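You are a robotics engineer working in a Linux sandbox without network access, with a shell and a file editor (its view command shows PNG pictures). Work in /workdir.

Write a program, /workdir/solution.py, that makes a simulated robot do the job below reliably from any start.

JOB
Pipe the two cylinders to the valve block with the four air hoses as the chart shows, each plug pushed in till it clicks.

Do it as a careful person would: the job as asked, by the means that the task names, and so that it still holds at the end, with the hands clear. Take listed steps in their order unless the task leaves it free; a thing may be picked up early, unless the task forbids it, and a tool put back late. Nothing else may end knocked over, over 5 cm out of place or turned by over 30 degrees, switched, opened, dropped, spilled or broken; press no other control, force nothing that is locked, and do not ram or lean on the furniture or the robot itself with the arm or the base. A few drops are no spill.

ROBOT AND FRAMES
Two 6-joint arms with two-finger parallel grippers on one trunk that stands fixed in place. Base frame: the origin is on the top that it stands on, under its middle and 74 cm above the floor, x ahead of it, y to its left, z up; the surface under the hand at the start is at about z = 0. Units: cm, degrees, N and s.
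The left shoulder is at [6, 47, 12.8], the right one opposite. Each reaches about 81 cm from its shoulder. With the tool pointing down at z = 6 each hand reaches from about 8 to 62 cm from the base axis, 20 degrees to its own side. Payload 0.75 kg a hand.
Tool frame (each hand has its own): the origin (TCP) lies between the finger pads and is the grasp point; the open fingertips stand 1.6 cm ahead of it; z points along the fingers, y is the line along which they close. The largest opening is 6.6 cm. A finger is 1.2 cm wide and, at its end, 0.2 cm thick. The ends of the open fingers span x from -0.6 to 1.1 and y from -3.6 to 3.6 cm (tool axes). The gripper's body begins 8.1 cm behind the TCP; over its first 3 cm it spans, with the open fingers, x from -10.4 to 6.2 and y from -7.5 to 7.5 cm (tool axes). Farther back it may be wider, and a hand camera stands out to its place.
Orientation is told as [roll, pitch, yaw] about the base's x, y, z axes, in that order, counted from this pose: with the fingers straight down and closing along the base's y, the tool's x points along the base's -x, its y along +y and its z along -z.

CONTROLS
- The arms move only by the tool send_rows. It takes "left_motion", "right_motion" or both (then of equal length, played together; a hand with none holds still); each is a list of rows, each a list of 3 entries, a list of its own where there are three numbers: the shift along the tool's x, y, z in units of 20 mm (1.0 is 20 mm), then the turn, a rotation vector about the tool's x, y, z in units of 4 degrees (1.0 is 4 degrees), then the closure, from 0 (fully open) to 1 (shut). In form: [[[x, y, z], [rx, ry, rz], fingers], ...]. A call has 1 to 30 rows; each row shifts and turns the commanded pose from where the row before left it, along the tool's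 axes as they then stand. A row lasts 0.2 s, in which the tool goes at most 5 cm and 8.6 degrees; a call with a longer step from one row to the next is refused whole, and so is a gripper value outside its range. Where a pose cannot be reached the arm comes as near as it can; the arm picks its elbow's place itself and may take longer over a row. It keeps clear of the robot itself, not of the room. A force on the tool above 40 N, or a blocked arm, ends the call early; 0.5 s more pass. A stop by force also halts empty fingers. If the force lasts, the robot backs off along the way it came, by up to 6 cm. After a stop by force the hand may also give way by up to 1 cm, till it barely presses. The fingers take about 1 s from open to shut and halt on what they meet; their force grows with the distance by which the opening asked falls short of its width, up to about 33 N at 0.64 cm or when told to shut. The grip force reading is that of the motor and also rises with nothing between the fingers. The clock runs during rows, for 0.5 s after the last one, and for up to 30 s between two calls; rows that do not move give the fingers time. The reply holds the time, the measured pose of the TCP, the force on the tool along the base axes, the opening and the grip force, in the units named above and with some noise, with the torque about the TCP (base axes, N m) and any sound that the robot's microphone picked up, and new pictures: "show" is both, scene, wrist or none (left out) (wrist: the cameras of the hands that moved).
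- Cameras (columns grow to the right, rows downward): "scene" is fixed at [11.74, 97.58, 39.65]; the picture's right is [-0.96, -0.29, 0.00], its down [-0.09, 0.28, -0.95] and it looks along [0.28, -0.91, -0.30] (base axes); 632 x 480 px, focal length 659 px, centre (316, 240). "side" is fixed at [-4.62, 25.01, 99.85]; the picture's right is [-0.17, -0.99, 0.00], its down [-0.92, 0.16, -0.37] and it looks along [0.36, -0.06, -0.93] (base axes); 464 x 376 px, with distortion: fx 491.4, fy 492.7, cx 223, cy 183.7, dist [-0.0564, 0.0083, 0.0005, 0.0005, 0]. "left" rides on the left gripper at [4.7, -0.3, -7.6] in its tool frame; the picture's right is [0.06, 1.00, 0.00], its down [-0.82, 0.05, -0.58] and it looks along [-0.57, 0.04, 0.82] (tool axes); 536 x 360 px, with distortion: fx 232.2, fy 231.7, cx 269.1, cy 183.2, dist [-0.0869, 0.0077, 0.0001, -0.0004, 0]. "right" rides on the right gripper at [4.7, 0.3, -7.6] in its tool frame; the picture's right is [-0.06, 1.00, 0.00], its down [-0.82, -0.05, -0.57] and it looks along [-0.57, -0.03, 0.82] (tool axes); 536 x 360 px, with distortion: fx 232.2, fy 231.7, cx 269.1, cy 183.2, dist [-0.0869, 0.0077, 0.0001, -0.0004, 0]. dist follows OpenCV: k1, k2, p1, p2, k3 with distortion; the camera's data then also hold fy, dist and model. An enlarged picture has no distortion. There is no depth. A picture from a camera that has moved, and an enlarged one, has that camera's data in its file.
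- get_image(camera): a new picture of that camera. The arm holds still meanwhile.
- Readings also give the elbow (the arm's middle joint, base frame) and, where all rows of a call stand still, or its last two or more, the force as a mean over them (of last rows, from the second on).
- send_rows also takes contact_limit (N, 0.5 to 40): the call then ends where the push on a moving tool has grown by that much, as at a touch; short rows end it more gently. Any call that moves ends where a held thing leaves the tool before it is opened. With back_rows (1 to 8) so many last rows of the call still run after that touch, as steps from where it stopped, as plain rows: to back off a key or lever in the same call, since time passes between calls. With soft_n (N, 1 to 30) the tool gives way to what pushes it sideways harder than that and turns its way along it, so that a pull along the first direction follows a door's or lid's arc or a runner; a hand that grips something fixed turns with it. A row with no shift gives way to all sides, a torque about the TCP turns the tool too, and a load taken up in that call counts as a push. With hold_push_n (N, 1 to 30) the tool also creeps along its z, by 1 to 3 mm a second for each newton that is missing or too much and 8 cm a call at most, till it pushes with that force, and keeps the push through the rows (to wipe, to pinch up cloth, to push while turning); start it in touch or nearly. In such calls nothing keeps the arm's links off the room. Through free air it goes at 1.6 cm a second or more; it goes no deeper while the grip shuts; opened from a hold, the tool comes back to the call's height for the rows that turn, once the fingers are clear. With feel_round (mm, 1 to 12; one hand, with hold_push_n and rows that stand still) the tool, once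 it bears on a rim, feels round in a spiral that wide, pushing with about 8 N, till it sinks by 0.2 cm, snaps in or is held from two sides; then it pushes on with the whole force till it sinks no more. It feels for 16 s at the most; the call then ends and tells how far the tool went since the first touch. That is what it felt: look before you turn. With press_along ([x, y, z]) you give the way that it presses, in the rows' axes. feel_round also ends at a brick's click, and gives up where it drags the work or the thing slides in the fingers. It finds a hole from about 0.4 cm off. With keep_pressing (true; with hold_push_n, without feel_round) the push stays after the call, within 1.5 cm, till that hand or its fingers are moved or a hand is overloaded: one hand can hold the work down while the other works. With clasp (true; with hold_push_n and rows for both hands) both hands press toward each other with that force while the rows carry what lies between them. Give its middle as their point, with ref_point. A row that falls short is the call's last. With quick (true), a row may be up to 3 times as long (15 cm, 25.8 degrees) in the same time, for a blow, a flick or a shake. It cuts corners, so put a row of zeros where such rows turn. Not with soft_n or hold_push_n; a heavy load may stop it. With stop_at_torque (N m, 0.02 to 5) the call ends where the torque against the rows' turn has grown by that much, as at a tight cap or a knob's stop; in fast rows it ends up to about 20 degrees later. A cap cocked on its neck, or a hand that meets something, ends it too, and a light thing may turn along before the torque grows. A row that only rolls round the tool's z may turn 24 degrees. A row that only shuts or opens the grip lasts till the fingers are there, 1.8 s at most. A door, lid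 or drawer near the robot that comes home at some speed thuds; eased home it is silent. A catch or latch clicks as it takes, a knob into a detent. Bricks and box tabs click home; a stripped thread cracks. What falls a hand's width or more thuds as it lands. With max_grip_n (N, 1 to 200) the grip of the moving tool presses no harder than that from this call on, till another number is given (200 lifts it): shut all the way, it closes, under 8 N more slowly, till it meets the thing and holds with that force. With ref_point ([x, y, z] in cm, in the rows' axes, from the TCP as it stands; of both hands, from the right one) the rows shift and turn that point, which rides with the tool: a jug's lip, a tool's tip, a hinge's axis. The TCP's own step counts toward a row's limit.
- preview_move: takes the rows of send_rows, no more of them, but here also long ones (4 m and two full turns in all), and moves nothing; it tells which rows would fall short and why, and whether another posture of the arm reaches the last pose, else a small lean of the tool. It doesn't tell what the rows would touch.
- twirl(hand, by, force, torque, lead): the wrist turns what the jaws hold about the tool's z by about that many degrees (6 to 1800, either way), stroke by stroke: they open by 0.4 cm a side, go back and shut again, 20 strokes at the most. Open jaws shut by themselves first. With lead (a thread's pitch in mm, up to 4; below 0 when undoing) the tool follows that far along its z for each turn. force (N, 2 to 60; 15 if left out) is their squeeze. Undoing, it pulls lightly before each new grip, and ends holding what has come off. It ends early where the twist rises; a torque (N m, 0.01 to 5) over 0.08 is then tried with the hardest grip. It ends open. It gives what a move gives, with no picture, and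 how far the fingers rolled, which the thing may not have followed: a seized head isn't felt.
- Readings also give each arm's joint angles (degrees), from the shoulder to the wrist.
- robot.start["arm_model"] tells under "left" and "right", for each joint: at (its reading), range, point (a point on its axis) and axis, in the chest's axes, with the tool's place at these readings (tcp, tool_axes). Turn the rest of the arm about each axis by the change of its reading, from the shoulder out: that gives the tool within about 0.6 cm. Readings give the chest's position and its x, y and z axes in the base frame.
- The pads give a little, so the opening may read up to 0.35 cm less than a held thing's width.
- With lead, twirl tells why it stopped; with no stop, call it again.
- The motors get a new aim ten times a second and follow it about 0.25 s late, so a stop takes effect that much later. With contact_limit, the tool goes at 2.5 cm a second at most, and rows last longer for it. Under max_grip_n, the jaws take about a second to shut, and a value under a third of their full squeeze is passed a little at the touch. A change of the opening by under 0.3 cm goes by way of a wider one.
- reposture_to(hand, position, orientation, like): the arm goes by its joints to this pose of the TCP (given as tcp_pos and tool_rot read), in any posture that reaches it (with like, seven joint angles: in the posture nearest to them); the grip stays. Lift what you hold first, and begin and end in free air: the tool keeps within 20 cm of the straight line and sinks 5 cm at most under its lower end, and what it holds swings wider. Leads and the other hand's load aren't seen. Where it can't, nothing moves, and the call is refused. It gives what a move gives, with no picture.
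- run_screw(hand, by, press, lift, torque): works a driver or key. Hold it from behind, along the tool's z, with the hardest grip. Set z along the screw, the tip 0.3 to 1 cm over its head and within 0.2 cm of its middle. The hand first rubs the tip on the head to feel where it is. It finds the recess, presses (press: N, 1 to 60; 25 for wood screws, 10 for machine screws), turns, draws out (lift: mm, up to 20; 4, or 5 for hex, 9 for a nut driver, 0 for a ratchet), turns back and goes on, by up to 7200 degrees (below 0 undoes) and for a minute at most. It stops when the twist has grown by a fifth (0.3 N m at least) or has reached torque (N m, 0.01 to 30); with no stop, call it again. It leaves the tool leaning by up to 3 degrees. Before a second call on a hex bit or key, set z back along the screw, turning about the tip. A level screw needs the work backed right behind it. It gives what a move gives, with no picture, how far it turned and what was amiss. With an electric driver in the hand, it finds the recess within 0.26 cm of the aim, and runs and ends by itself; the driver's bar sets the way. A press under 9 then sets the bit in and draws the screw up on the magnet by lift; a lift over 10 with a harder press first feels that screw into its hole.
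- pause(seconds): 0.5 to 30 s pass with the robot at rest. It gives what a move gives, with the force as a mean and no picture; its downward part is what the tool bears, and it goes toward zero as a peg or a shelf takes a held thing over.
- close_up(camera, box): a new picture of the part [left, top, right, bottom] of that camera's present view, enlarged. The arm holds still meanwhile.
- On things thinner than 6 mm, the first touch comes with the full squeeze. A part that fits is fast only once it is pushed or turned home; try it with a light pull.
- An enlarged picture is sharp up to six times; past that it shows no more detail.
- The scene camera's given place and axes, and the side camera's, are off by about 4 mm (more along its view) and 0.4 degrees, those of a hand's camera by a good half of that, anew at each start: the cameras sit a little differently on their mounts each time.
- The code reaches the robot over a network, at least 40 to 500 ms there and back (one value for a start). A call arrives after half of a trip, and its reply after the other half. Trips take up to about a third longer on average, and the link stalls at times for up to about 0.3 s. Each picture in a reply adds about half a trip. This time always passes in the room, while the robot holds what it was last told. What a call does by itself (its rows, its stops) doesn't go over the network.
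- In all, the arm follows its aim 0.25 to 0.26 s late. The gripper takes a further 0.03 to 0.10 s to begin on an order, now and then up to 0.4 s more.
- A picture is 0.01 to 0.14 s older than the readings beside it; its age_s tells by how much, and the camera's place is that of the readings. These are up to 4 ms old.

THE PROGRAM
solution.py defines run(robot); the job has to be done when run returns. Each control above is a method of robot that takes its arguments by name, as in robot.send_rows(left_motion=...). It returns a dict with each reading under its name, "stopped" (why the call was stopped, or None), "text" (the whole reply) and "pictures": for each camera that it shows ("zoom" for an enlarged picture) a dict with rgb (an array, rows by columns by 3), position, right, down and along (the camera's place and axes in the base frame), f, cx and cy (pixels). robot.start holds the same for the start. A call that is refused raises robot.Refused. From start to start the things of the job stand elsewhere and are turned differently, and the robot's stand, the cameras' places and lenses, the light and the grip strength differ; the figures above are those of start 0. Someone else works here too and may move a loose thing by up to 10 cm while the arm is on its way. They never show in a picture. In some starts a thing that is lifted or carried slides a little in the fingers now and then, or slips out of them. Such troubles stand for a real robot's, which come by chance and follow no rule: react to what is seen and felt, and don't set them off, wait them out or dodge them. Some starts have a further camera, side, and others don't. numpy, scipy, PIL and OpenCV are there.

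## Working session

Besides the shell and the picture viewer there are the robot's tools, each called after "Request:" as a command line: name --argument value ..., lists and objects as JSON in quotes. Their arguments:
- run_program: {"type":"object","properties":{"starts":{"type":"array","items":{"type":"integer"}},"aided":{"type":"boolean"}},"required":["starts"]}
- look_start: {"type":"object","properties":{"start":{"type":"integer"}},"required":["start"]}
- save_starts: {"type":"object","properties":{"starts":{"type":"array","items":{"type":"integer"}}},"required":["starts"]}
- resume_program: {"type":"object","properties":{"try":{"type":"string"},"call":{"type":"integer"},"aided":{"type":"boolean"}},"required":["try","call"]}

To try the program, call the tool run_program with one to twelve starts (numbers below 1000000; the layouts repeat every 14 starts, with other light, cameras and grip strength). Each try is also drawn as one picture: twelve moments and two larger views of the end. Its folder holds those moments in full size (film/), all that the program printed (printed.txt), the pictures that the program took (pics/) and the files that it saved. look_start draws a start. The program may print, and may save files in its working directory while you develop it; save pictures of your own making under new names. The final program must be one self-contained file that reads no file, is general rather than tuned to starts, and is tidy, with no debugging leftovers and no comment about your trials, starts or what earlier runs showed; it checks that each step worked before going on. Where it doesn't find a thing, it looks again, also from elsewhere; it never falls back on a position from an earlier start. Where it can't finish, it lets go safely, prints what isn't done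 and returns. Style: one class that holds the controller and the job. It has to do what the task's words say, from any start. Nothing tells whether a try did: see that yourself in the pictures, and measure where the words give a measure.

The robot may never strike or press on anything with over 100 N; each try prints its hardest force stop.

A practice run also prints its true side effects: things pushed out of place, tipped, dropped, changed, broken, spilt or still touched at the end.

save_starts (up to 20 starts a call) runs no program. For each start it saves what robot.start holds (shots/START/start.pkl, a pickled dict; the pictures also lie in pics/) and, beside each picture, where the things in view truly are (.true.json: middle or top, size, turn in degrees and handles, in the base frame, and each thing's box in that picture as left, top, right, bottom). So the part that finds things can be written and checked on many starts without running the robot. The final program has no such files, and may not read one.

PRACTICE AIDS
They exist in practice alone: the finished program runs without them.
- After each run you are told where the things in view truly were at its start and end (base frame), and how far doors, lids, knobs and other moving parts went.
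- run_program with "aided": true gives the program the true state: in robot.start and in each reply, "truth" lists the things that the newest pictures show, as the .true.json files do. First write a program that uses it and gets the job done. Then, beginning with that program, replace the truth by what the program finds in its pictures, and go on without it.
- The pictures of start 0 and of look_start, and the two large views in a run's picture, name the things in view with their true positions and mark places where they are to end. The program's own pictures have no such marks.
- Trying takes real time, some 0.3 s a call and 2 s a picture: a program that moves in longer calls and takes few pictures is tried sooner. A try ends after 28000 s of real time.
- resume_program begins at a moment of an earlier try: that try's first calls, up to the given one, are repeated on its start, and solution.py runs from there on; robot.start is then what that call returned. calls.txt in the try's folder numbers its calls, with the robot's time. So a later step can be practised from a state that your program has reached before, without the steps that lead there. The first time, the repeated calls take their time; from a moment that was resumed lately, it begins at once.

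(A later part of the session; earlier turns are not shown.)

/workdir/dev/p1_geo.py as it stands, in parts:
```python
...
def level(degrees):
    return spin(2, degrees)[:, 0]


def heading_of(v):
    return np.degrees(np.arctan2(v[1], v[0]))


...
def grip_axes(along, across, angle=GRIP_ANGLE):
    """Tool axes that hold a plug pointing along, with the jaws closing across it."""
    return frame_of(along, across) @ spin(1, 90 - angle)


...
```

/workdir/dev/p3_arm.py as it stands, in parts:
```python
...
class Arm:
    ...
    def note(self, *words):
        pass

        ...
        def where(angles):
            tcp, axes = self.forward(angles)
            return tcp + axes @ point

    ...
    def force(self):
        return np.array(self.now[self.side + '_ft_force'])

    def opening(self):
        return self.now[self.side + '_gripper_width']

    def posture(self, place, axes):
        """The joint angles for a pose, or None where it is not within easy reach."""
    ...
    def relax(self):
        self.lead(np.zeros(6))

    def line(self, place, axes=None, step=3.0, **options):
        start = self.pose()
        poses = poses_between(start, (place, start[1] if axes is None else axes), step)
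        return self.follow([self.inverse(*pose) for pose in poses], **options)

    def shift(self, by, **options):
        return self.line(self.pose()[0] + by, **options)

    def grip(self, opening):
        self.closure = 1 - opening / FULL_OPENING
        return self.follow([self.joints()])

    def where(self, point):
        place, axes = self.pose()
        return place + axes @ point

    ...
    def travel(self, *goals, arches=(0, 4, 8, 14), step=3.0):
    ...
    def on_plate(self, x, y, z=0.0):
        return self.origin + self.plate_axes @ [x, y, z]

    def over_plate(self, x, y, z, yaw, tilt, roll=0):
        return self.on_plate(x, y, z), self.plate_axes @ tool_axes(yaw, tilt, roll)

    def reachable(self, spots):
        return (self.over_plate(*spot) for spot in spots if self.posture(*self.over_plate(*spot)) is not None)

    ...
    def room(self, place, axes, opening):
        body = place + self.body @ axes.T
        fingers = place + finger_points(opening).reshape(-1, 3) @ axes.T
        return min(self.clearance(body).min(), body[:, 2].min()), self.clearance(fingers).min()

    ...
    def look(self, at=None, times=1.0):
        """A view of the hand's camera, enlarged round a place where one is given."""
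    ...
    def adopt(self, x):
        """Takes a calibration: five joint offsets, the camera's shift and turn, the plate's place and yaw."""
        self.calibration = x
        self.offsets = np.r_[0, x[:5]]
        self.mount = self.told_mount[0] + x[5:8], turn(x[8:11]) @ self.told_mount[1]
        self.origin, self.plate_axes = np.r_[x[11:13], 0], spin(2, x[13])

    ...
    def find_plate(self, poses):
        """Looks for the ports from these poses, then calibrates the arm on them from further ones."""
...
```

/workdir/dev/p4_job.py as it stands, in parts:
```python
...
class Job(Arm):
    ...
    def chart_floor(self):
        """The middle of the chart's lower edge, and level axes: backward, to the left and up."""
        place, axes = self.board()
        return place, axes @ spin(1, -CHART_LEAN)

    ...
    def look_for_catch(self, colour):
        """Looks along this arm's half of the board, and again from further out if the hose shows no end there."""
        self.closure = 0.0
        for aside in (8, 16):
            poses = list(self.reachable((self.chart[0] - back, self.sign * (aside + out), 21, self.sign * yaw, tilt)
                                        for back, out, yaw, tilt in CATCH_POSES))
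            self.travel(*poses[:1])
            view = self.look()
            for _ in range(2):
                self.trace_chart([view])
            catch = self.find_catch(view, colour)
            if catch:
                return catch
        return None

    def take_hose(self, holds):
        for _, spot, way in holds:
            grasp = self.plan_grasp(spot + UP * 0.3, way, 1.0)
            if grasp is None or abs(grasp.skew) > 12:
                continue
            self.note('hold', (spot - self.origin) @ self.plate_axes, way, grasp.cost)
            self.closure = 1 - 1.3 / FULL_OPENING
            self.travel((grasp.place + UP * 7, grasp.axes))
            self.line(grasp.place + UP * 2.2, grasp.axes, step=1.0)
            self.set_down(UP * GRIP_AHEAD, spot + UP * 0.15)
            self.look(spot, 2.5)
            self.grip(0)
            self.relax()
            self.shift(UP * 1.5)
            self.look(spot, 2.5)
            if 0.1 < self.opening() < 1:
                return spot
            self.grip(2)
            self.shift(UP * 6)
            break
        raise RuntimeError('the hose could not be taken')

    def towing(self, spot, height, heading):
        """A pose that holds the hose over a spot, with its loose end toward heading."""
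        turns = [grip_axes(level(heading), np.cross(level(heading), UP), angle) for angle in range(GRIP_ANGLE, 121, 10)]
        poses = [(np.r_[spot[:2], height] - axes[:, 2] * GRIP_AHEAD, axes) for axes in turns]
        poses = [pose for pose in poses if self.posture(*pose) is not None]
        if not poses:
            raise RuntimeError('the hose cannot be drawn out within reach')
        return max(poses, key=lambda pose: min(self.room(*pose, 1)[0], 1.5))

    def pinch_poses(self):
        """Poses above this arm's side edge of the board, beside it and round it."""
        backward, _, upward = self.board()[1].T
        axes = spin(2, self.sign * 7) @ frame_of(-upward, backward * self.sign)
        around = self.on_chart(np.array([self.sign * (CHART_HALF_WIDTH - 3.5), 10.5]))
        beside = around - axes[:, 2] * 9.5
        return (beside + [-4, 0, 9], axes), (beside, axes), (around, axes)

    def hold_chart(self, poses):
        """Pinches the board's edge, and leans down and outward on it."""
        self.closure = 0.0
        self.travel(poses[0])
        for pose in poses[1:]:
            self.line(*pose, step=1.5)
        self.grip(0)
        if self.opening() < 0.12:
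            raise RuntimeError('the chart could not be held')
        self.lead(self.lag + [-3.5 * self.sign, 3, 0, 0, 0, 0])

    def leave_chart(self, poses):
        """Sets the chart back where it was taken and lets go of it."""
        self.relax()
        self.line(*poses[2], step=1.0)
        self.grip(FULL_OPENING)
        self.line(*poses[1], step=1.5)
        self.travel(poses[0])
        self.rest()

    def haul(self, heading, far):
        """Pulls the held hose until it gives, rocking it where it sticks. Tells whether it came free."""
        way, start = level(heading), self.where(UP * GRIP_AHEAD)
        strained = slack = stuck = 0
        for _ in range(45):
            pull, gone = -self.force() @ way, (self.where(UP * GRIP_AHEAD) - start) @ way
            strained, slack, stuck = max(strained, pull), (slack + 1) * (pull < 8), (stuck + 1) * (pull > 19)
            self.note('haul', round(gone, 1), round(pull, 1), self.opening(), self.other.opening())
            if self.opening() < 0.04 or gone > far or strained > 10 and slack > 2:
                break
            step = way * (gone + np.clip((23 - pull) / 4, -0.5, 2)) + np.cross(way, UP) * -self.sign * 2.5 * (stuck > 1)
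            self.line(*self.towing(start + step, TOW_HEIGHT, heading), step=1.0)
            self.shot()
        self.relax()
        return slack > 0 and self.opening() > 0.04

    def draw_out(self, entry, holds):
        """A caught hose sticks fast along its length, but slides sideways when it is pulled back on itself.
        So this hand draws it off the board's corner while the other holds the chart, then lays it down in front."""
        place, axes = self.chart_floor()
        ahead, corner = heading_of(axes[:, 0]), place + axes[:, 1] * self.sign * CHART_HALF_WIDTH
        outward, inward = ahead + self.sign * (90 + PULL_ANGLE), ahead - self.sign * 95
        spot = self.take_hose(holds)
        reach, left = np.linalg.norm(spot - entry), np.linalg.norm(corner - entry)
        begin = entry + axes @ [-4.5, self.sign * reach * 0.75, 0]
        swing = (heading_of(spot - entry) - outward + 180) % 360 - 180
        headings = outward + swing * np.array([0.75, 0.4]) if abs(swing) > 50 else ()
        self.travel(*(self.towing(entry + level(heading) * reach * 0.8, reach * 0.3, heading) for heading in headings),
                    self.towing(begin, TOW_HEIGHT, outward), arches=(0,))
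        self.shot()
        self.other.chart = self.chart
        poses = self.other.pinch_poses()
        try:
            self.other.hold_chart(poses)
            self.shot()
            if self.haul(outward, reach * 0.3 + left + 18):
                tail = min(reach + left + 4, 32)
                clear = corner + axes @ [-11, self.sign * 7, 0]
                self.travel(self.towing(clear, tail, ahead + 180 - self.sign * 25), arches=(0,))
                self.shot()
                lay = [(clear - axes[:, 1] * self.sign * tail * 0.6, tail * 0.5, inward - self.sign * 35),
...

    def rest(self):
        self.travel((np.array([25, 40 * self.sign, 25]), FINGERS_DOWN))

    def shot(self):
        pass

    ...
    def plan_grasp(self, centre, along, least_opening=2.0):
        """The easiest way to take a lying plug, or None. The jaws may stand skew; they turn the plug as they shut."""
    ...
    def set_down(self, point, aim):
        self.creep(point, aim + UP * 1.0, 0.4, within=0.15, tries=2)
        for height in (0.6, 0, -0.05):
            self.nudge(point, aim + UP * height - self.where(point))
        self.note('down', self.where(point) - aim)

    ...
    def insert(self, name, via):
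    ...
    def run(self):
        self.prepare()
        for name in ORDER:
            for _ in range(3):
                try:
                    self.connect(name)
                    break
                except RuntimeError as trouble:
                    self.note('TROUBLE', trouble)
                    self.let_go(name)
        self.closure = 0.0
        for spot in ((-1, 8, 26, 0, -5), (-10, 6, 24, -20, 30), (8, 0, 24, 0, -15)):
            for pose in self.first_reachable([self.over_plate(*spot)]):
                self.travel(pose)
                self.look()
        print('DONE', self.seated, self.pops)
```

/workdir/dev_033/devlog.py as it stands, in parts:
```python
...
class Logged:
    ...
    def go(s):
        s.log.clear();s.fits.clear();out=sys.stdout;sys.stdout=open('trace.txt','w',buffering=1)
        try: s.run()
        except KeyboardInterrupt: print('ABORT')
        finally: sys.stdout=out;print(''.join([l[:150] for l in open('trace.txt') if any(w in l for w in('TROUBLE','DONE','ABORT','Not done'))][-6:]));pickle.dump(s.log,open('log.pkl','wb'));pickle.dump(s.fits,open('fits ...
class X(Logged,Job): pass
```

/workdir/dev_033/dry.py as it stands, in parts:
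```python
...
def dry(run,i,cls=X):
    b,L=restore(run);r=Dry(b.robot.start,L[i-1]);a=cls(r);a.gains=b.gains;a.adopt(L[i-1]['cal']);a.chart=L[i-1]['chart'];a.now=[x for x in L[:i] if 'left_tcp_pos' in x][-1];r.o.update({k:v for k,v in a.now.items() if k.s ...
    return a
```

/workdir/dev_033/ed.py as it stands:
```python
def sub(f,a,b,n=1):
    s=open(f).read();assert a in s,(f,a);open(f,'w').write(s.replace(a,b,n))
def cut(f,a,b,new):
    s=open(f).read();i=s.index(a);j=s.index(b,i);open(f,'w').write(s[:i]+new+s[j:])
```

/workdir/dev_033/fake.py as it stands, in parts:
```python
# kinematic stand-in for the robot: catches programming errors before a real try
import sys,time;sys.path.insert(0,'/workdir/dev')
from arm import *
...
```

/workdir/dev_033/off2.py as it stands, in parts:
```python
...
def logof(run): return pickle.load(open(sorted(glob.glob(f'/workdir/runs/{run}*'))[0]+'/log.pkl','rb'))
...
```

```bash
cd /workdir; cp -r dev dev_035; cat dev/ed.py; python3 - <<'E'
import sys; sys.path.insert(0,'/workdir/dev')
from ed import *
f='/workdir/dev/p4_job.py'
s=open(f).read()
a=s.index("    def take_hose(self, holds):"); b=s.index("    def pinch_poses(self):")
s=s[:a]+'''    def towing(self, spot, height, heading):
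        """A pose that holds the hose over a spot, with its loose end toward heading, or None."""
        turns = [grip_axes(level(heading), np.cross(level(heading), UP), angle) for angle in range(GRIP_ANGLE, 121, 10)]
        poses = [(np.r_[spot[:2], height] - axes[:, 2] * GRIP_AHEAD, axes) for axes in turns]
        poses = [pose for pose in poses if self.posture(*pose) is not None]
        return max(poses, key=lambda pose: min(self.room(*pose, 1)[0], 1.5), default=None)

    def tow(self, *steps):
        self.travel(*filter(None, (self.towing(*step) for step in steps)), arches=(0,))

    def take_hose(self, entry, holds, outward):
        """Takes the hose and carries it round its entry till it lies back on itself. Returns where it was taken."""
        for _, spot, way in holds:
            reach = np.linalg.norm(spot - entry)
            swing = (heading_of(spot - entry) - outward + 180) % 360 - 180
            steps = [(entry + level(outward + swing * share) * reach * 0.8, reach * 0.3, outward + swing * share)
                     for share in (0.75, 0.4) if abs(swing) > 50]
            steps.append((entry + self.chart_floor()[1] @ [-4.5, self.sign * reach * 0.75, 0], TOW_HEIGHT, outward))
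            grasp = self.plan_grasp(spot + UP * 0.3, way, 1.0)
            if grasp is None or abs(grasp.skew) > 12 or not all(self.towing(*step) for step in steps):
                continue
            self.note('hold', (spot - self.origin) @ self.plate_axes, way, grasp.cost)
            self.closure = 1 - 1.3 / FULL_OPENING
            self.travel((grasp.place + UP * 7, grasp.axes))
            self.line(grasp.place + UP * 2.2, grasp.axes, step=1.0)
            self.set_down(UP * GRIP_AHEAD, spot + UP * 0.15)
            self.grip(0)
            self.relax()
            self.shift(UP * 1.5)
            if not 0.07 < self.opening() < 1:
                break
            self.tow(*steps)
            return spot
        raise RuntimeError('the hose could not be taken')

'''+s[b:]
a=s.index("    def haul(self, heading, far):"); b=s.index("    def rest(self):")
s=s[:a]+'''    def haul(self, heading, far):
        """Pulls the held hose until it gives, rocking it where it sticks. Tells whether it came free."""
        way, start = level(heading), self.where(UP * GRIP_AHEAD)
        strained = slack = stuck = 0
        for _ in range(60):
            pull, gone = -self.force() @ way, (self.where(UP * GRIP_AHEAD) - start) @ way
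            strained, slack, stuck = max(strained, pull), (slack + 1) * (pull < 8), (stuck + 1) * (pull > 19)
            self.note('haul', round(gone, 1), round(pull, 1), self.opening(), self.other.opening())
            step = way * (gone + np.clip((23 - pull) / 4, -0.5, 2)) + np.cross(way, UP) * -self.sign * 2.5 * (stuck > 1)
            pose = self.towing(start + step, TOW_HEIGHT, heading)
            if pose is None or self.opening() < 0.04 or slack > 2 and (strained > 10 or gone > far):
                break
            self.line(*pose, step=1.0)
            self.shot()
        self.relax()
        return slack > 0 and self.opening() > 0.04

    def draw_out(self, entry, holds):
        """A caught hose sticks fast along its length, but slides sideways when it is pulled back on itself.
        So this hand draws it off the board's corner while the other holds the chart, then lays it down in front."""
        place, axes = self.chart_floor()
        ahead, out = heading_of(axes[:, 0]), axes[:, 1] * self.sign
        corner = place + out * CHART_HALF_WIDTH
        outward, inward = ahead + self.sign * (90 + PULL_ANGLE), ahead - self.sign * 95
        spot = self.take_hose(entry, holds, outward)
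        reach, left = np.linalg.norm(spot - entry), np.linalg.norm(corner - entry)
        self.shot()
        self.other.chart = self.chart
        poses = self.other.pinch_poses()
        try:
            self.other.hold_chart(poses)
            self.shot()
            free = self.haul(outward, reach * 0.3 + left + 8)
            if free:
                clear = corner - axes[:, 0] * 14 + out * 10
                self.tow((clear + out * 4, 25, ahead + 180 - self.sign * 55), (clear, 38, ahead + 180 - self.sign * 15))
                self.shot()
        finally:
            self.other.leave_chart(poses)
        if free:
            self.tow((clear - out * 16, 22, inward - self.sign * 35), (corner - out * 32 - axes[:, 0] * 6, 1.2, inward))
        else:
            self.tow((corner + out * 4 - axes[:, 0] * 8, 1.2, outward))

    def free_hose(self, colour):
        if not self.sightings:
            self.other.rest()
            self.find_plate(self.reachable(RIGHT_PLATE_POSES))
        for _ in range(4):
            catch = self.look_for_catch(colour)
            if catch is None:
                return
            try:
                self.draw_out(*catch)
            except RuntimeError as trouble:
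                self.note('TROUBLE', trouble)
                self.relax()
            self.grip(2)
            self.shift(UP * 8)

'''+s[b:]
open(f,'w').write(s)
E
cat > /tmp/d.py <<'E'
import sys; sys.path.insert(0,'/workdir/dev')
from dry import *
import traceback
for run,side,ye in (('033_start0',1,5.4),('033_start10',1,7.2),('031_start5',-1,-18.6)):
    print('==',run)
    L=logof(run);i=[k+1 for k,o in enumerate(L) if o['tag'].startswith('caught') and o['call']=='get_image'][-1]
    a=dry(run,i);a.other.now=a.now;a.chart=np.array([25.2,0,0]);a.log.clear()
    a.other.adopt(np.r_[np.zeros(11),a.calibration[11:]]);a.other.chart=a.chart
    p=a if side>0 else a.other
    if side<0: a.rest()
    entry=a.on_plate(25.2,ye,.3)
    holds=[(0,a.on_plate(23,ye-side*r,.3),level(-side*92)) for r in np.arange(15.5,4.9,-.5)]
    p.force=lambda: np.zeros(3)
    t=p.towing
    def tw(*k):
        r=t(*k)
        if r is None: print('NONE',k)
        return r
    p.towing=tw
    try: p.draw_out(entry,holds)
    except RuntimeError: traceback.print_exc()
E
python3 /tmp/d.py | grep -v "haul" | cut -c1-120
```

```text
def sub(f,a,b,n=1):
    s=open(f).read();assert a in s,(f,a);open(f,'w').write(s.replace(a,b,n))
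def cut(f,a,b,new):
    s=open(f).read();i=s.index(a);j=s.index(b,i);open(f,'w').write(s[:i]+new+s[j:])
== 033_start0
    > hold [ 23.  -10.1   0.3] [-0.03 -1.    0.  ] 1.9680000000000002
1 take_hose<draw_out 39.9 [22.76 -9.53  8.32] F [1.0, -0.9, -3.0] w 1.3   ['heard: snap']
2 take_hose<draw_out 40.9 [22.53 -9.17  3.45] F [1.0, -0.9, -3.0] w 1.3   ['heard: snap']
3 creep<set_down 41.1 [23.07 -9.8   3.26] F [1.0, -0.9, -3.0] w 1.3   ['heard: snap']
4 creep<set_down 41.3 [22.83 -9.58  2.88] F [1.0, -0.9, -3.0] w 1.3   ['heard: snap']
5 set_down<take_hose 41.5 [23.03 -9.76  2.46] F [1.0, -0.9, -3.0] w 1.3   ['heard: snap']
6 set_down<take_hose 41.7 [22.79 -9.55  1.5 ] F [1.0, -0.9, -3.0] w 1.3   ['heard: snap']
7 set_down<take_hose 41.9 [22.79 -9.55  1.5 ] F [1.0, -0.9, -3.0] w 1.3   ['heard: snap']
    > down [0. 0. 0.]
8 take_hose<draw_out 42.1 [22.79 -9.55  1.5 ] F [1.0, -0.9, -3.0] w 0.28   ['heard: snap']
9 lead<relax 42.3 [23.07 -9.64  2.18] F [1.0, -0.9, -3.0] w 0.28   ['heard: snap']
10 take_hose<draw_out 42.5 [23.42 -9.94  5.08] F [1.0, -0.9, -3.0] w 0.28   ['heard: snap']
    > leg 1.7 [31. 32. 82.  9. 95. 16.]
11 tow<take_hose 48.5 [20.97 16.82  4.34] F [1.0, -0.9, -3.0] w 0.28   ['heard: snap']
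12 hold_chart<draw_out 52.3 [ 25.5  -26.72  17.7 ] F [-0.1, -0.1, -0.3] w 6.6 R  ['heard: snap']
13 hold_chart<draw_out 53.7 [ 29.6  -27.13   9.  ] F [-0.1, -0.1, -0.3] w 6.6 R  ['heard: snap']
14 hold_chart<draw_out 55.1 [ 30.42 -17.29   9.  ] F [-0.1, -0.1, -0.3] w 6.6 R  ['heard: snap']
15 hold_chart<draw_out 55.3 [ 30.42 -17.29   9.  ] F [-0.1, -0.1, -0.3] w 0.28 R  ['heard: snap']
16 lead<hold_chart 55.7 [ 32.81 -20.51   5.62] F [-0.1, -0.1, -0.3] w 0.28 R  ['heard: snap']
32 lead<relax 63.3 [15.95 46.12  3.35] F [1.0, -0.9, -3.0] w 0.28   ['heard: snap']
33 tow<draw_out 66.9 [11.04 31.05 39.49] F [1.0, -0.9, -3.0] w 0.28   ['heard: snap']
34 lead<relax 67.1 [ 32.86 -20.64   5.99] F [-0.1, -0.1, -0.3] w 0.28 R  ['heard: snap']
35 leave_chart<draw_out 68.1 [ 30.66 -17.47  10.13] F [-0.1, -0.1, -0.3] w 0.28 R  ['heard: snap']
36 leave_chart<draw_out 68.3 [ 30.66 -17.47  10.13] F [-0.1, -0.1, -0.3] w 6.6 R  ['heard: snap']
37 leave_chart<draw_out 69.7 [ 29.4  -27.2    8.68] F [-0.1, -0.1, -0.3] w 6.6 R  ['heard: snap']
38 leave_chart<draw_out 70.5 [ 25.3  -26.68  18.  ] F [-0.1, -0.1, -0.3] w 6.6 R  ['heard: snap']
39 rest<leave_chart 74.3 [  0.1  -55.48  25.  ] F [-0.1, -0.1, -0.3] w 6.6 R  ['heard: snap']
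40 tow<draw_out 79.1 [ 18.93 -10.43   1.27] F [1.0, -0.9, -3.0] w 0.28   ['heard: snap']
== 033_start10
    > hold [23.  -8.3  0.3] [-0.03 -1.    0.  ] 1.9680000000000002
1 take_hose<draw_out 36.6 [22.76 -7.73  8.29] F [-1.6, 0.8, -2.2] w 1.3   ['heard: snap']
2 take_hose<draw_out 37.6 [22.53 -7.41  3.45] F [-1.6, 0.8, -2.2] w 1.3   ['heard: snap']
3 creep<set_down 37.8 [23.07 -7.94  3.27] F [-1.6, 0.8, -2.2] w 1.3   ['heard: snap']
4 creep<set_down 38.0 [22.83 -7.77  2.88] F [-1.6, 0.8, -2.2] w 1.3   ['heard: snap']
5 set_down<take_hose 38.2 [23.02 -7.91  2.47] F [-1.6, 0.8, -2.2] w 1.3   ['heard: snap']
6 set_down<take_hose 38.4 [22.79 -7.75  1.49] F [-1.6, 0.8, -2.2] w 1.3   ['heard: snap']
7 set_down<take_hose 38.6 [22.79 -7.75  1.49] F [-1.6, 0.8, -2.2] w 1.3   ['heard: snap']
    > down [0. 0. 0.]
8 take_hose<draw_out 38.8 [22.79 -7.75  1.49] F [-1.6, 0.8, -2.2] w 0.28   ['heard: snap']
9 lead<relax 39.0 [23.07 -7.79  2.22] F [-1.6, 0.8, -2.2] w 0.28   ['heard: snap']
10 take_hose<draw_out 39.2 [23.42 -8.03  5.18] F [-1.6, 0.8, -2.2] w 0.28   ['heard: snap']
    > leg 1.7 [ 26.  42.  64.   6. 103.  12.]
11 tow<take_hose 45.2 [20.97 18.66  4.44] F [-1.6, 0.8, -2.2] w 0.28   ['heard: snap']
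12 hold_chart<draw_out 49.0 [ 25.49 -26.72  17.67] F [-0.1, 0.0, 1.0] w 6.6 R  ['heard: snap']
13 hold_chart<draw_out 50.4 [ 29.6  -27.16   9.  ] F [-0.1, 0.0, 1.0] w 6.6 R  ['heard: snap']
14 hold_chart<draw_out 51.8 [ 30.42 -17.27   9.  ] F [-0.1, 0.0, 1.0] w 6.6 R  ['heard: snap']
15 hold_chart<draw_out 52.0 [ 30.42 -17.27   9.  ] F [-0.1, 0.0, 1.0] w 0.28 R  ['heard: snap']
16 lead<hold_chart 52.4 [ 32.77 -20.87   5.36] F [-0.1, 0.0, 1.0] w 0.28 R  ['heard: snap']
31 lead<relax 60.6 [16.28 45.97  3.3 ] F [-1.6, 0.8, -2.2] w 0.28   ['heard: snap']
32 tow<draw_out 64.2 [11.03 31.05 39.48] F [-1.6, 0.8, -2.2] w 0.28   ['heard: snap']
33 lead<relax 64.4 [ 32.87 -20.99   5.77] F [-0.1, 0.0, 1.0] w 0.28 R  ['heard: snap']
34 leave_chart<draw_out 65.6 [ 30.66 -17.48  10.21] F [-0.1, 0.0, 1.0] w 0.28 R  ['heard: snap']
35 leave_chart<draw_out 65.8 [ 30.66 -17.48  10.21] F [-0.1, 0.0, 1.0] w 6.6 R  ['heard: snap']
36 leave_chart<draw_out 67.2 [ 29.45 -27.2    8.65] F [-0.1, 0.0, 1.0] w 6.6 R  ['heard: snap']
37 leave_chart<draw_out 68.0 [ 25.3  -26.65  18.  ] F [-0.1, 0.0, 1.0] w 6.6 R  ['heard: snap']
38 rest<leave_chart 71.8 [ -6.43 -55.27  25.  ] F [-0.1, 0.0, 1.0] w 6.6 R  ['heard: snap']
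39 tow<draw_out 76.6 [ 18.92 -10.47   1.19] F [-1.6, 0.8, -2.2] w 0.28   ['heard: snap']
== 031_start5
1 rest 37.7 [ 1.66 26.02 25.02] F [0.7, 0.8, -2.9] w 6.6   ['heard: snap']
    > hold [23.  -3.1  0.3] [-0.03  1.    0.  ] 2.9468200162407596
2 take_hose<draw_out 41.7 [22.68 -3.79  8.19] F [0.6, 0.2, 0.2] w 1.3 R  ['heard: snap']
3 take_hose<draw_out 42.7 [22.64 -4.09  3.35] F [0.6, 0.2, 0.2] w 1.3 R  ['heard: snap']
4 creep<set_down 42.9 [22.93 -3.52  3.25] F [0.6, 0.2, 0.2] w 1.3 R  ['heard: snap']
5 creep<set_down 43.1 [22.8  -3.71  2.82] F [0.6, 0.2, 0.2] w 1.3 R  ['heard: snap']
6 set_down<take_hose 43.3 [22.91 -3.56  2.46] F [0.6, 0.2, 0.2] w 1.3 R  ['heard: snap']
7 set_down<take_hose 43.5 [22.78 -3.74  1.44] F [0.6, 0.2, 0.2] w 1.3 R  ['heard: snap']
8 set_down<take_hose 43.7 [22.78 -3.74  1.44] F [0.6, 0.2, 0.2] w 1.3 R  ['heard: snap']
    > down [ 0. -0.  0.]
9 take_hose<draw_out 43.9 [22.78 -3.74  1.44] F [0.6, 0.2, 0.2] w 0.28 R  ['heard: snap']
10 lead<relax 44.1 [23.02 -3.65  2.25] F [0.6, 0.2, 0.2] w 0.28 R  ['heard: snap']
11 take_hose<draw_out 44.3 [23.23 -3.36  5.39] F [0.6, 0.2, 0.2] w 0.28 R  ['heard: snap']
    > leg 1.7 [-46.  52.  45. -17. 108. -34.]
    > leg 1.9 [-47.  50.  54.  16. 102.  32.]
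12 tow<take_hose 50.3 [ 20.94 -29.9    3.54] F [0.6, 0.2, 0.2] w 0.28 R  ['heard: snap']
13 hold_chart<draw_out 54.1 [25.72 26.92 17.53] F [0.7, 0.8, -2.9] w 6.6   ['heard: snap']
14 hold_chart<draw_out 55.5 [29.45 26.93  9.  ] F [0.7, 0.8, -2.9] w 6.6   ['heard: snap']
15 hold_chart<draw_out 56.9 [30.45 17.48  9.58] F [0.7, 0.8, -2.9] w 6.6   ['heard: snap']
16 hold_chart<draw_out 57.1 [30.45 17.48  9.58] F [0.7, 0.8, -2.9] w 0.28   ['heard: snap']
17 lead<hold_chart 57.3 [31.04 20.39  7.18] F [0.7, 0.8, -2.9] w 0.28   ['heard: snap']
26 lead<relax 62.1 [ 18.22 -45.39   3.32] F [0.6, 0.2, 0.2] w 0.28 R  ['heard: snap']
27 tow<draw_out 65.5 [ 11.15 -30.57  38.76] F [0.6, 0.2, 0.2] w 0.28 R  ['heard: snap']
28 lead<relax 65.7 [31.14 20.5   6.89] F [0.7, 0.8, -2.9] w 0.28   ['heard: snap']
29 leave_chart<draw_out 66.5 [30.83 17.52  9.22] F [0.7, 0.8, -2.9] w 0.28   ['heard: snap']
30 leave_chart<draw_out 66.7 [30.83 17.52  9.22] F [0.7, 0.8, -2.9] w 6.6   ['heard: snap']
31 leave_chart<draw_out 68.1 [29.4  27.1   8.25] F [0.7, 0.8, -2.9] w 6.6   ['heard: snap']
32 leave_chart<draw_out 68.9 [25.18 26.73 18.47] F [0.7, 0.8, -2.9] w 6.6   ['heard: snap']
33 rest<leave_chart 72.7 [ 1.83 25.92 25.  ] F [0.7, 0.8, -2.9] w 6.6   ['heard: snap']
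NONE (array([41.95, 24.55, -0.  ]), 1.2, 93.49594225184221)
34 tow<draw_out 75.3 [ 11.69 -15.67  22.71] F [0.6, 0.2, 0.2] w 0.28 R  ['heard: snap']
```

```bash
cd /workdir; nproc; free -g | head -2; python3 - <<'E'
import sys; sys.path.insert(0,'/workdir/dev')
from ed import *
f='/workdir/dev/p4_job.py'
cut(f,"        if free:\n            self.tow((clear - out * 16","    def free_hose",'''        if free:
            lays = [(corner - out * far - axes[:, 0] * 6, 1.2, inward) for far in (32, 26, 20, 14)]
            self.tow((clear - out * 16, 22, inward - self.sign * 35), *[lay for lay in lays if self.towing(*lay)][:1])
        else:
            self.tow((corner + out * 4 - axes[:, 0] * 8, 1.2, outward))

''')
cut(f,"        self.closure = 0.0\n        for spot in ((-1, 8","        print('DONE'",'''        self.closure = 0.0
        self.travel(self.over_plate(-10, 6, 24, -20, 30))
        self.look()
        for y, x in ((16.5, 2.4), (0, 0), (-16.5, 2.4)):
            self.look(self.on_plate(x, y, 5.5), 3)
''')
sub('/workdir/dev/devlog.py','MAXT=3','MAXT=5')
E
python3 /tmp/d.py | grep -v "haul" | cut -c1-120 | tail -3
cat > solution.py <<'E'
import sys; sys.path.insert(0,'/workdir/dev')
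from devlog import *
def run(robot): X(robot).go()
E
```

```text
2
               total        used        free      shared  buff/cache   available
Mem:               3           0           3           0           0           3
NONE (array([41.79, 18.55, -0.  ]), 1.2, 93.49594225184221)
NONE (array([41.63, 12.56, -0.  ]), 1.2, 93.49594225184221)
34 tow<draw_out 76.7 [19.25 -7.6   2.24] F [0.6, 0.2, 0.2] w 0.28 R  ['heard: snap']
```

Request:
run_program --starts '[14,15,16,17,18,19,20]' --aided true

```text
start 14: the program ran to its end; ended at 523 s after 419 calls; force stops 0; side effects: none; picture: runs/036_start14/film.png
truly, at the start (base frame, cm): blue air hose middle [42.6, 6.4, 0.3]; blue hose plug middle [43.2, 27.4, 0.6], turned 179.0 degrees; blue hose plug middle [42.2, -14.5, 0.6], turned 0.0 degrees; yellow air hose middle [38.0, 21.1, 0.3]; yellow hose plug middle [39.2, 42.0, 0.6], turned -4.0 degrees; yellow hose plug middle [36.8, 0.2, 0.6], turned 177.0 degrees; red air hose middle [48.9, 21.5, 0.4]; red hose plug middle [51.7, 42.2, 0.7], turned -12.0 degrees; red hose plug middle [46.3, 0.8, 0.6], turned 175.0 degrees; black air hose middle [41.3, 12.7, 0.5]; black hose plug middle [40.7, 33.6, 0.6], turned -180.0 degrees; black hose plug middle [45.4, -7.7, 0.6], turned 19.0 degrees; plug-in relay middle [31.8, -22.8, 2.0], turned -90.0 degrees; red fuse middle [25.8, -22.8, 1.9], turned -90.0 degrees; plug-in relay middle [31.8, -27.6, 2.0], turned -90.0 degrees; terminal plug middle [19.8, -26.0, 1.7], turned -90.0 degrees
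truly, at the end (base frame, cm): blue air hose middle [32.4, 22.5, 10.6]; blue hose plug middle [23.3, 20.3, 5.9], turned -21.0 degrees; blue hose plug middle [29.0, 31.5, 5.9], turned 50.0 degrees; yellow air hose middle [28.8, 7.0, 12.4]; yellow hose plug middle [22.6, -1.5, 5.9], turned -35.0 degrees; yellow hose plug middle [23.3, 16.7, 6.0], turned 166.0 degrees; red air hose middle [29.1, 22.4, 10.2]; red hose plug middle [22.6, 31.5, 5.9], turned -81.0 degrees; red hose plug middle [23.3, 13.1, 5.9], turned 162.0 degrees; black air hose middle [32.8, 4.0, 8.8]; black hose plug middle [28.9, -1.5, 5.8], turned 10.0 degrees; black hose plug middle [23.3, 9.5, 5.9], turned 88.0 degrees; power converter middle [25.8, -37.2, 1.8], turned -90.0 degrees; plug-in relay middle [31.8, -37.2, 2.0], turned -90.0 degrees; logic card middle [25.8, -32.4, 2.3], turned -90.0 degrees; terminal plug middle [19.8, -34.0, 1.7], turned -90.0 degrees
DONE {'LIFT DOWN': 'black', 'LIFT UP': 'yellow', '4': 'black', '1': 'blue', '3': 'red', '2': 'yellow', 'LID UP': 'red', 'LID DOWN': 'blue'} 0

start 15: the program ran to its end; ended at 452 s after 333 calls; force stops 0; side effects: none; picture: runs/036_start15/film.png
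truly, at the start (base frame, cm): blue air hose middle [36.3, 7.5, 0.4]; blue hose plug middle [35.4, 28.4, 0.6], turned 0.0 degrees; blue hose plug middle [36.6, -13.5, 0.6], turned 180.0 degrees; yellow air hose middle [32.0, 5.7, 0.3]; yellow hose plug middle [31.3, 26.7, 0.6], turned 2.0 degrees; yellow hose plug middle [32.4, -15.3, 0.6], turned -179.0 degrees; red air hose middle [41.6, 14.4, 0.3]; red hose plug middle [41.7, 35.4, 0.6], turned 0.0 degrees; red hose plug middle [41.4, -6.5, 0.6], turned 180.0 degrees; black air hose middle [37.3, 21.3, 0.3]; black hose plug middle [40.5, 41.7, 0.7], turned 179.0 degrees; black hose plug middle [33.6, 0.9, 0.7], turned 178.0 degrees; leaflet middle [52.2, -63.0, 13.3], turned -90.0 degrees; plug-in relay middle [26.8, -37.2, 2.0], turned -90.0 degrees; main board middle [38.8, -30.0, 2.5], turned -90.0 degrees; relay unit chassis middle [25.3, -56.0, 4.1], turned -90.0 degrees
truly, at the end (base frame, cm): blue air hose middle [22.1, 12.9, 5.4]; blue hose plug middle [18.4, 20.5, 6.3], turned -16.0 degrees; blue hose plug middle [17.9, 14.9, 4.5], turned -63.0 degrees; yellow air hose middle [24.2, 6.6, 11.6]; yellow hose plug middle [17.5, -1.5, 5.8], turned -53.0 degrees; yellow hose plug middle [18.3, 16.7, 6.0], turned 150.0 degrees; red air hose middle [23.6, 21.6, 12.7]; red hose plug middle [18.2, 13.1, 6.0], turned -23.0 degrees; red hose plug middle [17.5, 31.4, 6.0], turned -180.0 degrees; black air hose middle [25.8, 7.4, 11.8]; black hose plug middle [23.9, -1.6, 5.9], turned -37.0 degrees; black hose plug middle [18.3, 9.5, 5.9], turned 129.0 degrees; plug-in relay middle [26.8, -37.2, 2.0], turned -90.0 degrees; power converter middle [20.8, -37.2, 1.8], turned -90.0 degrees; plug-in relay middle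 [26.8, -32.4, 2.0], turned -90.0 degrees; logic card middle [20.8, -32.4, 2.3], turned -90.0 degrees
    > TROUBLE no loose blue plug was found within reach
    > TROUBLE no loose blue plug was found within reach
    > TROUBLE no loose blue plug was found within reach
DONE {'LIFT DOWN': 'black', 'LIFT UP': 'yellow', '4': 'black', '1': 'blue', '3': 'red', '2': 'yellow', 'LID UP': 'red'} 0

start 16: the program ran to its end; ended at 401 s after 337 calls; force stops 0; side effects: none; picture: runs/036_start16/film.png
truly, at the start (base frame, cm): blue air hose middle [51.5, 8.7, 0.4]; blue hose plug middle [48.3, 29.4, 0.6], turned -167.0 degrees; blue hose plug middle [53.8, -12.1, 0.6], turned 7.0 degrees; yellow air hose middle [40.9, 7.4, 0.3]; yellow hose plug middle [41.3, 28.4, 0.6], turned -1.0 degrees; yellow hose plug middle [40.4, -13.6, 0.6], turned 179.0 degrees; red air hose middle [50.7, 19.4, 0.3]; red hose plug middle [50.1, 40.2, 0.6], turned 6.0 degrees; red hose plug middle [50.6, -1.4, 0.6], turned -171.0 degrees; black air hose middle [43.9, 20.4, 0.3]; black hose plug middle [43.7, 41.4, 0.7], turned -179.0 degrees; black hose plug middle [44.2, -0.5, 0.7], turned 1.0 degrees; red fuse middle [30.8, -22.8, 1.9], turned -90.0 degrees; plug-in relay middle [36.8, -22.8, 2.0], turned -90.0 degrees; terminal plug middle [24.8, -26.0, 1.7], turned -90.0 degrees; yellow fuse middle [30.8, -27.6, 1.9], turned -90.0 degrees
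truly, at the end (base frame, cm): blue air hose middle [37.5, 22.8, 10.4]; blue hose plug middle [28.4, 20.3, 5.9], turned -3.0 degrees; blue hose plug middle [34.0, 31.6, 5.9], turned 18.0 degrees; yellow air hose middle [34.2, 6.2, 12.1]; yellow hose plug middle [27.5, -1.5, 5.8], turned -19.0 degrees; yellow hose plug middle [28.3, 16.7, 5.9], turned 128.0 degrees; red air hose middle [33.9, 20.6, 10.8]; red hose plug middle [28.3, 13.1, 5.9], turned -21.0 degrees; red hose plug middle [27.6, 31.5, 5.9], turned 32.0 degrees; black air hose middle [36.3, 7.0, 12.0]; black hose plug middle [33.9, -1.5, 5.8], turned -34.0 degrees; black hose plug middle [28.2, 9.6, 5.9], turned 97.0 degrees; terminal plug middle [24.8, -34.0, 1.7], turned -90.0 degrees; power converter middle [30.8, -37.2, 1.8], turned -90.0 degrees; logic card middle [30.8, -32.4, 2.3], turned -90.0 degrees; plug-in relay middle [36.8, -37.2, 2.0], turned -90.0 degrees
DONE {'LIFT DOWN': 'black', 'LIFT UP': 'yellow', '4': 'black', '1': 'blue', '3': 'red', '2': 'yellow', 'LID UP': 'red', 'LID DOWN': 'blue'} 0

start 17: the program ran to its end; ended at 428 s after 334 calls; force stops 0; side effects: none; picture: runs/036_start17/film.png
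truly, at the start (base frame, cm): blue air hose middle [45.2, 23.9, 0.3]; blue hose plug middle [48.9, 44.6, 0.6], turned 170.0 degrees; blue hose plug middle [41.8, 3.2, 0.6], turned -9.0 degrees; yellow air hose middle [36.4, 24.7, 0.3]; yellow hose plug middle [35.2, 45.6, 0.6], turned 3.0 degrees; yellow hose plug middle [37.3, 3.7, 0.6], turned -177.0 degrees; red air hose middle [44.5, 9.0, 0.4]; red hose plug middle [43.8, 30.0, 0.7], turned -159.0 degrees; red hose plug middle [43.7, -11.9, 0.6], turned -4.0 degrees; black air hose middle [41.8, 16.9, 0.3]; black hose plug middle [43.4, 37.8, 0.7], turned 175.0 degrees; black hose plug middle [40.4, -4.1, 0.7], turned -3.0 degrees; air line chart middle [58.2, 15.0, 13.3], turned -90.0 degrees; plug-in relay middle [31.8, -22.8, 2.0], turned -90.0 degrees; red fuse middle [25.8, -22.8, 1.9], turned -90.0 degrees; terminal plug middle [19.8, -26.0, 1.7], turned -90.0 degrees
truly, at the end (base frame, cm): blue air hose middle [32.3, 22.4, 9.4]; blue hose plug middle [23.2, 20.3, 5.9], turned -43.0 degrees; blue hose plug middle [29.0, 31.5, 5.9], turned 55.0 degrees; yellow air hose middle [29.3, 6.3, 11.5]; yellow hose plug middle [22.5, -1.5, 5.8], turned -33.0 degrees; yellow hose plug middle [23.3, 16.7, 5.9], turned 135.0 degrees; red air hose middle [28.5, 19.7, 10.4]; red hose plug middle [23.4, 13.1, 6.0], turned 110.0 degrees; red hose plug middle [22.6, 31.5, 5.9], turned -152.0 degrees; black air hose middle [31.2, 7.5, 11.7]; black hose plug middle [28.9, -1.5, 5.9], turned -35.0 degrees; black hose plug middle [23.3, 9.6, 6.0], turned 126.0 degrees; power converter middle [25.8, -37.2, 1.8], turned -90.0 degrees; plug-in relay middle [31.8, -37.2, 2.0], turned -90.0 degrees; logic card middle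 [25.8, -32.4, 2.3], turned -90.0 degrees; terminal plug middle [19.8, -34.0, 1.7], turned -90.0 degrees
DONE {'LIFT DOWN': 'black', 'LIFT UP': 'yellow', '4': 'black', '1': 'blue', '3': 'red', '2': 'yellow', 'LID UP': 'red', 'LID DOWN': 'blue'} 0

start 18: the program ran to its end; ended at 660 s after 447 calls; force stops 0; side effects: none; picture: runs/036_start18/film.png
truly, at the start (base frame, cm): blue air hose middle [41.7, 24.6, 0.5]; blue hose plug middle [38.7, 45.0, 0.7], turned 14.0 degrees; blue hose plug middle [38.8, 4.2, 0.7], turned 168.0 degrees; yellow air hose middle [39.7, 7.8, 0.4]; yellow hose plug middle [34.8, 27.7, 0.6], turned 25.0 degrees; yellow hose plug middle [40.5, -13.1, 0.6], turned -179.0 degrees; red air hose middle [47.7, 21.3, 0.4]; red hose plug middle [50.6, 42.0, 0.7], turned 176.0 degrees; red hose plug middle [45.5, 0.6, 0.6], turned -5.0 degrees; black air hose middle [38.0, 13.6, 0.4]; black hose plug middle [46.9, 32.2, 0.7], turned 147.0 degrees; black hose plug middle [36.0, -6.7, 0.6], turned 7.0 degrees; plug-in relay middle [31.8, -22.8, 2.0], turned -90.0 degrees; red fuse middle [25.8, -22.8, 1.9], turned -90.0 degrees; plug-in relay middle [31.8, -27.6, 2.0], turned -90.0 degrees; yellow fuse middle [25.8, -27.6, 1.9], turned -90.0 degrees
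truly, at the end (base frame, cm): blue air hose middle [31.0, 28.7, 5.6]; blue hose plug middle [23.4, 20.4, 6.2], turned 146.0 degrees; blue hose plug middle [22.7, 39.3, 0.9], turned 6.0 degrees; yellow air hose middle [29.2, 7.7, 9.4]; yellow hose plug middle [23.3, 16.7, 5.9], turned -124.0 degrees; yellow hose plug middle [22.5, -1.6, 5.9], turned -102.0 degrees; red air hose middle [28.0, 18.7, 6.4]; red hose plug middle [23.3, 13.1, 5.9], turned 160.0 degrees; red hose plug middle [30.2, 29.1, 1.5], turned 99.0 degrees; black air hose middle [32.0, 4.8, 11.9]; black hose plug middle [28.9, -1.4, 5.9], turned -128.0 degrees; black hose plug middle [23.3, 9.5, 5.9], turned -144.0 degrees; power converter middle [25.8, -37.2, 1.8], turned -90.0 degrees; logic card middle [25.8, -32.4, 2.3], turned -90.0 degrees; plug-in relay middle [31.8, -37.2, 2.0], turned -90.0 degrees; terminal plug middle [19.8, -34.0, 1.7], turned -90.0 degrees
    > TROUBLE the plug is not between the fingers
    > TROUBLE stopped in row 3 (left hand): the held thing left the tool; the commanded pose is now the measured one
    > TROUBLE the plug is not between the fingers
    > TROUBLE no loose red plug was found within reach
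    > TROUBLE no loose red plug was found within reach
ABORT

start 19: the program crashed; ended at 62 s after 36 calls; force stops 0; side effects: none; picture: runs/036_start19/film.png
truly, at the start (base frame, cm): blue air hose middle [47.0, 8.8, 0.4]; blue hose plug middle [42.5, 29.0, 0.6], turned -158.0 degrees; blue hose plug middle [52.3, -11.0, 0.7], turned 14.0 degrees; yellow air hose middle [36.9, 22.0, 0.3]; yellow hose plug middle [37.1, 43.0, 0.6], turned -1.0 degrees; yellow hose plug middle [36.5, 1.0, 0.6], turned 179.0 degrees; red air hose middle [46.2, 20.1, 0.3]; red hose plug middle [45.8, 41.0, 0.6], turned 2.0 degrees; red hose plug middle [46.4, -0.9, 0.6], turned -179.0 degrees; black air hose middle [40.4, 20.5, 0.3]; black hose plug middle [40.6, 41.4, 0.7], turned 179.0 degrees; black hose plug middle [40.1, -0.5, 0.7], turned -1.0 degrees; plug-in relay middle [31.8, -37.2, 2.0], turned -90.0 degrees; relay unit chassis middle [30.3, -56.0, 4.1], turned -90.0 degrees; plug-in relay middle [31.8, -32.4, 2.0], turned -90.0 degrees; power converter middle [25.8, -37.2, 1.8], turned -90.0 degrees
truly, at the end (base frame, cm): blue air hose middle [47.0, 8.8, 0.4]; blue hose plug middle [42.5, 29.0, 0.6], turned -158.0 degrees; blue hose plug middle [52.3, -11.0, 0.7], turned 14.0 degrees; yellow air hose middle [36.9, 22.0, 0.3]; yellow hose plug middle [37.1, 43.0, 0.6], turned -1.0 degrees; yellow hose plug middle [36.5, 1.0, 0.6], turned 179.0 degrees; red air hose middle [46.2, 20.1, 0.3]; red hose plug middle [45.8, 41.0, 0.6], turned 2.0 degrees; red hose plug middle [46.4, -0.9, 0.6], turned -179.0 degrees; black air hose middle [40.4, 20.5, 0.3]; black hose plug middle [40.6, 41.4, 0.7], turned 179.0 degrees; black hose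 plug middle [40.1, -0.5, 0.7], turned -1.0 degrees; red fuse middle [25.8, -22.8, 1.9], turned -90.0 degrees; plug-in relay middle [31.8, -22.8, 2.0], turned -90.0 degrees; terminal plug middle [19.8, -26.0, 1.7], turned -90.0 degrees; yellow fuse middle [25.8, -27.6, 1.9], turned -90.0 degrees

Traceback (most recent call last):
  File "solution.py", line 3, in run
    def run(robot): X(robot).go()
                    ~~~~~~~~~~~^^
  File "/workdir/dev/devlog.py", line 37, in go
    try: s.run()
         ~~~~~^^
  File "/workdir/dev/p4_job.py", line 575, in run
    self.prepare()
    ~~~~~~~~~~~~^^
  File "/workdir/dev/p4_job.py", line 570, in prepare
    (self if side == self.sign else self.other).free_hose(colour)
    ~~~~~~~~~~~~~~~~~~~~~~~~~~~~~~~~~~~~~~~~~~~~~~~~~~~~~^^^^^^^^
  File "/workdir/dev/p4_job.py", line 249, in free_hose
    self.find_plate(self.reachable(RIGHT_PLATE_POSES))
    ~~~~~~~~~~~~~~~^^^^^^^^^^^^^^^^^^^^^^^^^^^^^^^^^^^
  File "/workdir/dev/p3_arm.py", line 344, in find_plate
    raise RuntimeError(f'the {self.side} arm could not be calibrated on the ports')
RuntimeError: the right arm could not be calibrated on the ports

start 20: the program ran to its end; ended at 528 s after 354 calls; force stops 0; side effects: al blue hose a on the floor; al blue hose b on the floor; picture: runs/036_start20/film.png
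truly, at the start (base frame, cm): blue air hose middle [34.4, 24.4, 0.4]; blue hose plug middle [30.4, 45.0, 0.6], turned -168.0 degrees; blue hose plug middle [38.2, 3.8, 0.6], turned 6.0 degrees; yellow air hose middle [31.4, 15.0, 0.3]; yellow hose plug middle [29.4, 35.8, 0.6], turned 12.0 degrees; yellow hose plug middle [31.5, -6.0, 0.6], turned -180.0 degrees; red air hose middle [39.9, 14.1, 0.3]; red hose plug middle [40.0, 35.1, 0.6], turned 0.0 degrees; red hose plug middle [39.7, -6.9, 0.6], turned 180.0 degrees; black air hose middle [35.4, 15.2, 0.3]; black hose plug middle [36.7, 36.1, 0.6], turned 178.0 degrees; black hose plug middle [34.7, -5.7, 0.6], turned -1.0 degrees; plug-in relay middle [26.8, -22.8, 2.0], turned -90.0 degrees; air line chart middle [53.2, 15.0, 13.3], turned -90.0 degrees; red fuse middle [20.8, -22.8, 1.9], turned -90.0 degrees; plug-in relay middle [26.8, -27.6, 2.0], turned -90.0 degrees
truly, at the end (base frame, cm): blue air hose middle [20.0, 64.9, -73.6]; blue hose plug middle [36.3, 56.1, -73.3], turned -99.0 degrees; blue hose plug middle [17.2, 82.3, -73.3], turned -22.0 degrees; yellow air hose middle [24.1, 6.5, 12.0]; yellow hose plug middle [17.5, -1.5, 5.8], turned -48.0 degrees; yellow hose plug middle [18.3, 16.7, 6.0], turned 115.0 degrees; red air hose middle [23.9, 21.5, 12.5]; red hose plug middle [18.3, 13.1, 6.0], turned -35.0 degrees; red hose plug middle [17.5, 31.4, 6.0], turned 176.0 degrees; black air hose middle [25.8, 7.0, 12.0]; black hose plug middle [23.9, -1.5, 6.0], turned -40.0 degrees; black hose plug middle [18.3, 9.5, 5.9], turned 112.0 degrees; plug-in relay middle [26.8, -37.2, 2.0], turned -90.0 degrees; power converter middle [20.8, -37.2, 1.8], turned -90.0 degrees; plug-in relay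 middle [26.8, -32.4, 2.0], turned -90.0 degrees; logic card middle [20.8, -32.4, 2.3], turned -90.0 degrees
    > TROUBLE no loose blue plug was found within reach
    > TROUBLE no loose blue plug was found within reach
    > TROUBLE no loose blue plug was found within reach
    > TROUBLE no loose blue plug was found within reach
    > TROUBLE no loose blue plug was found within reach
ABORT
```

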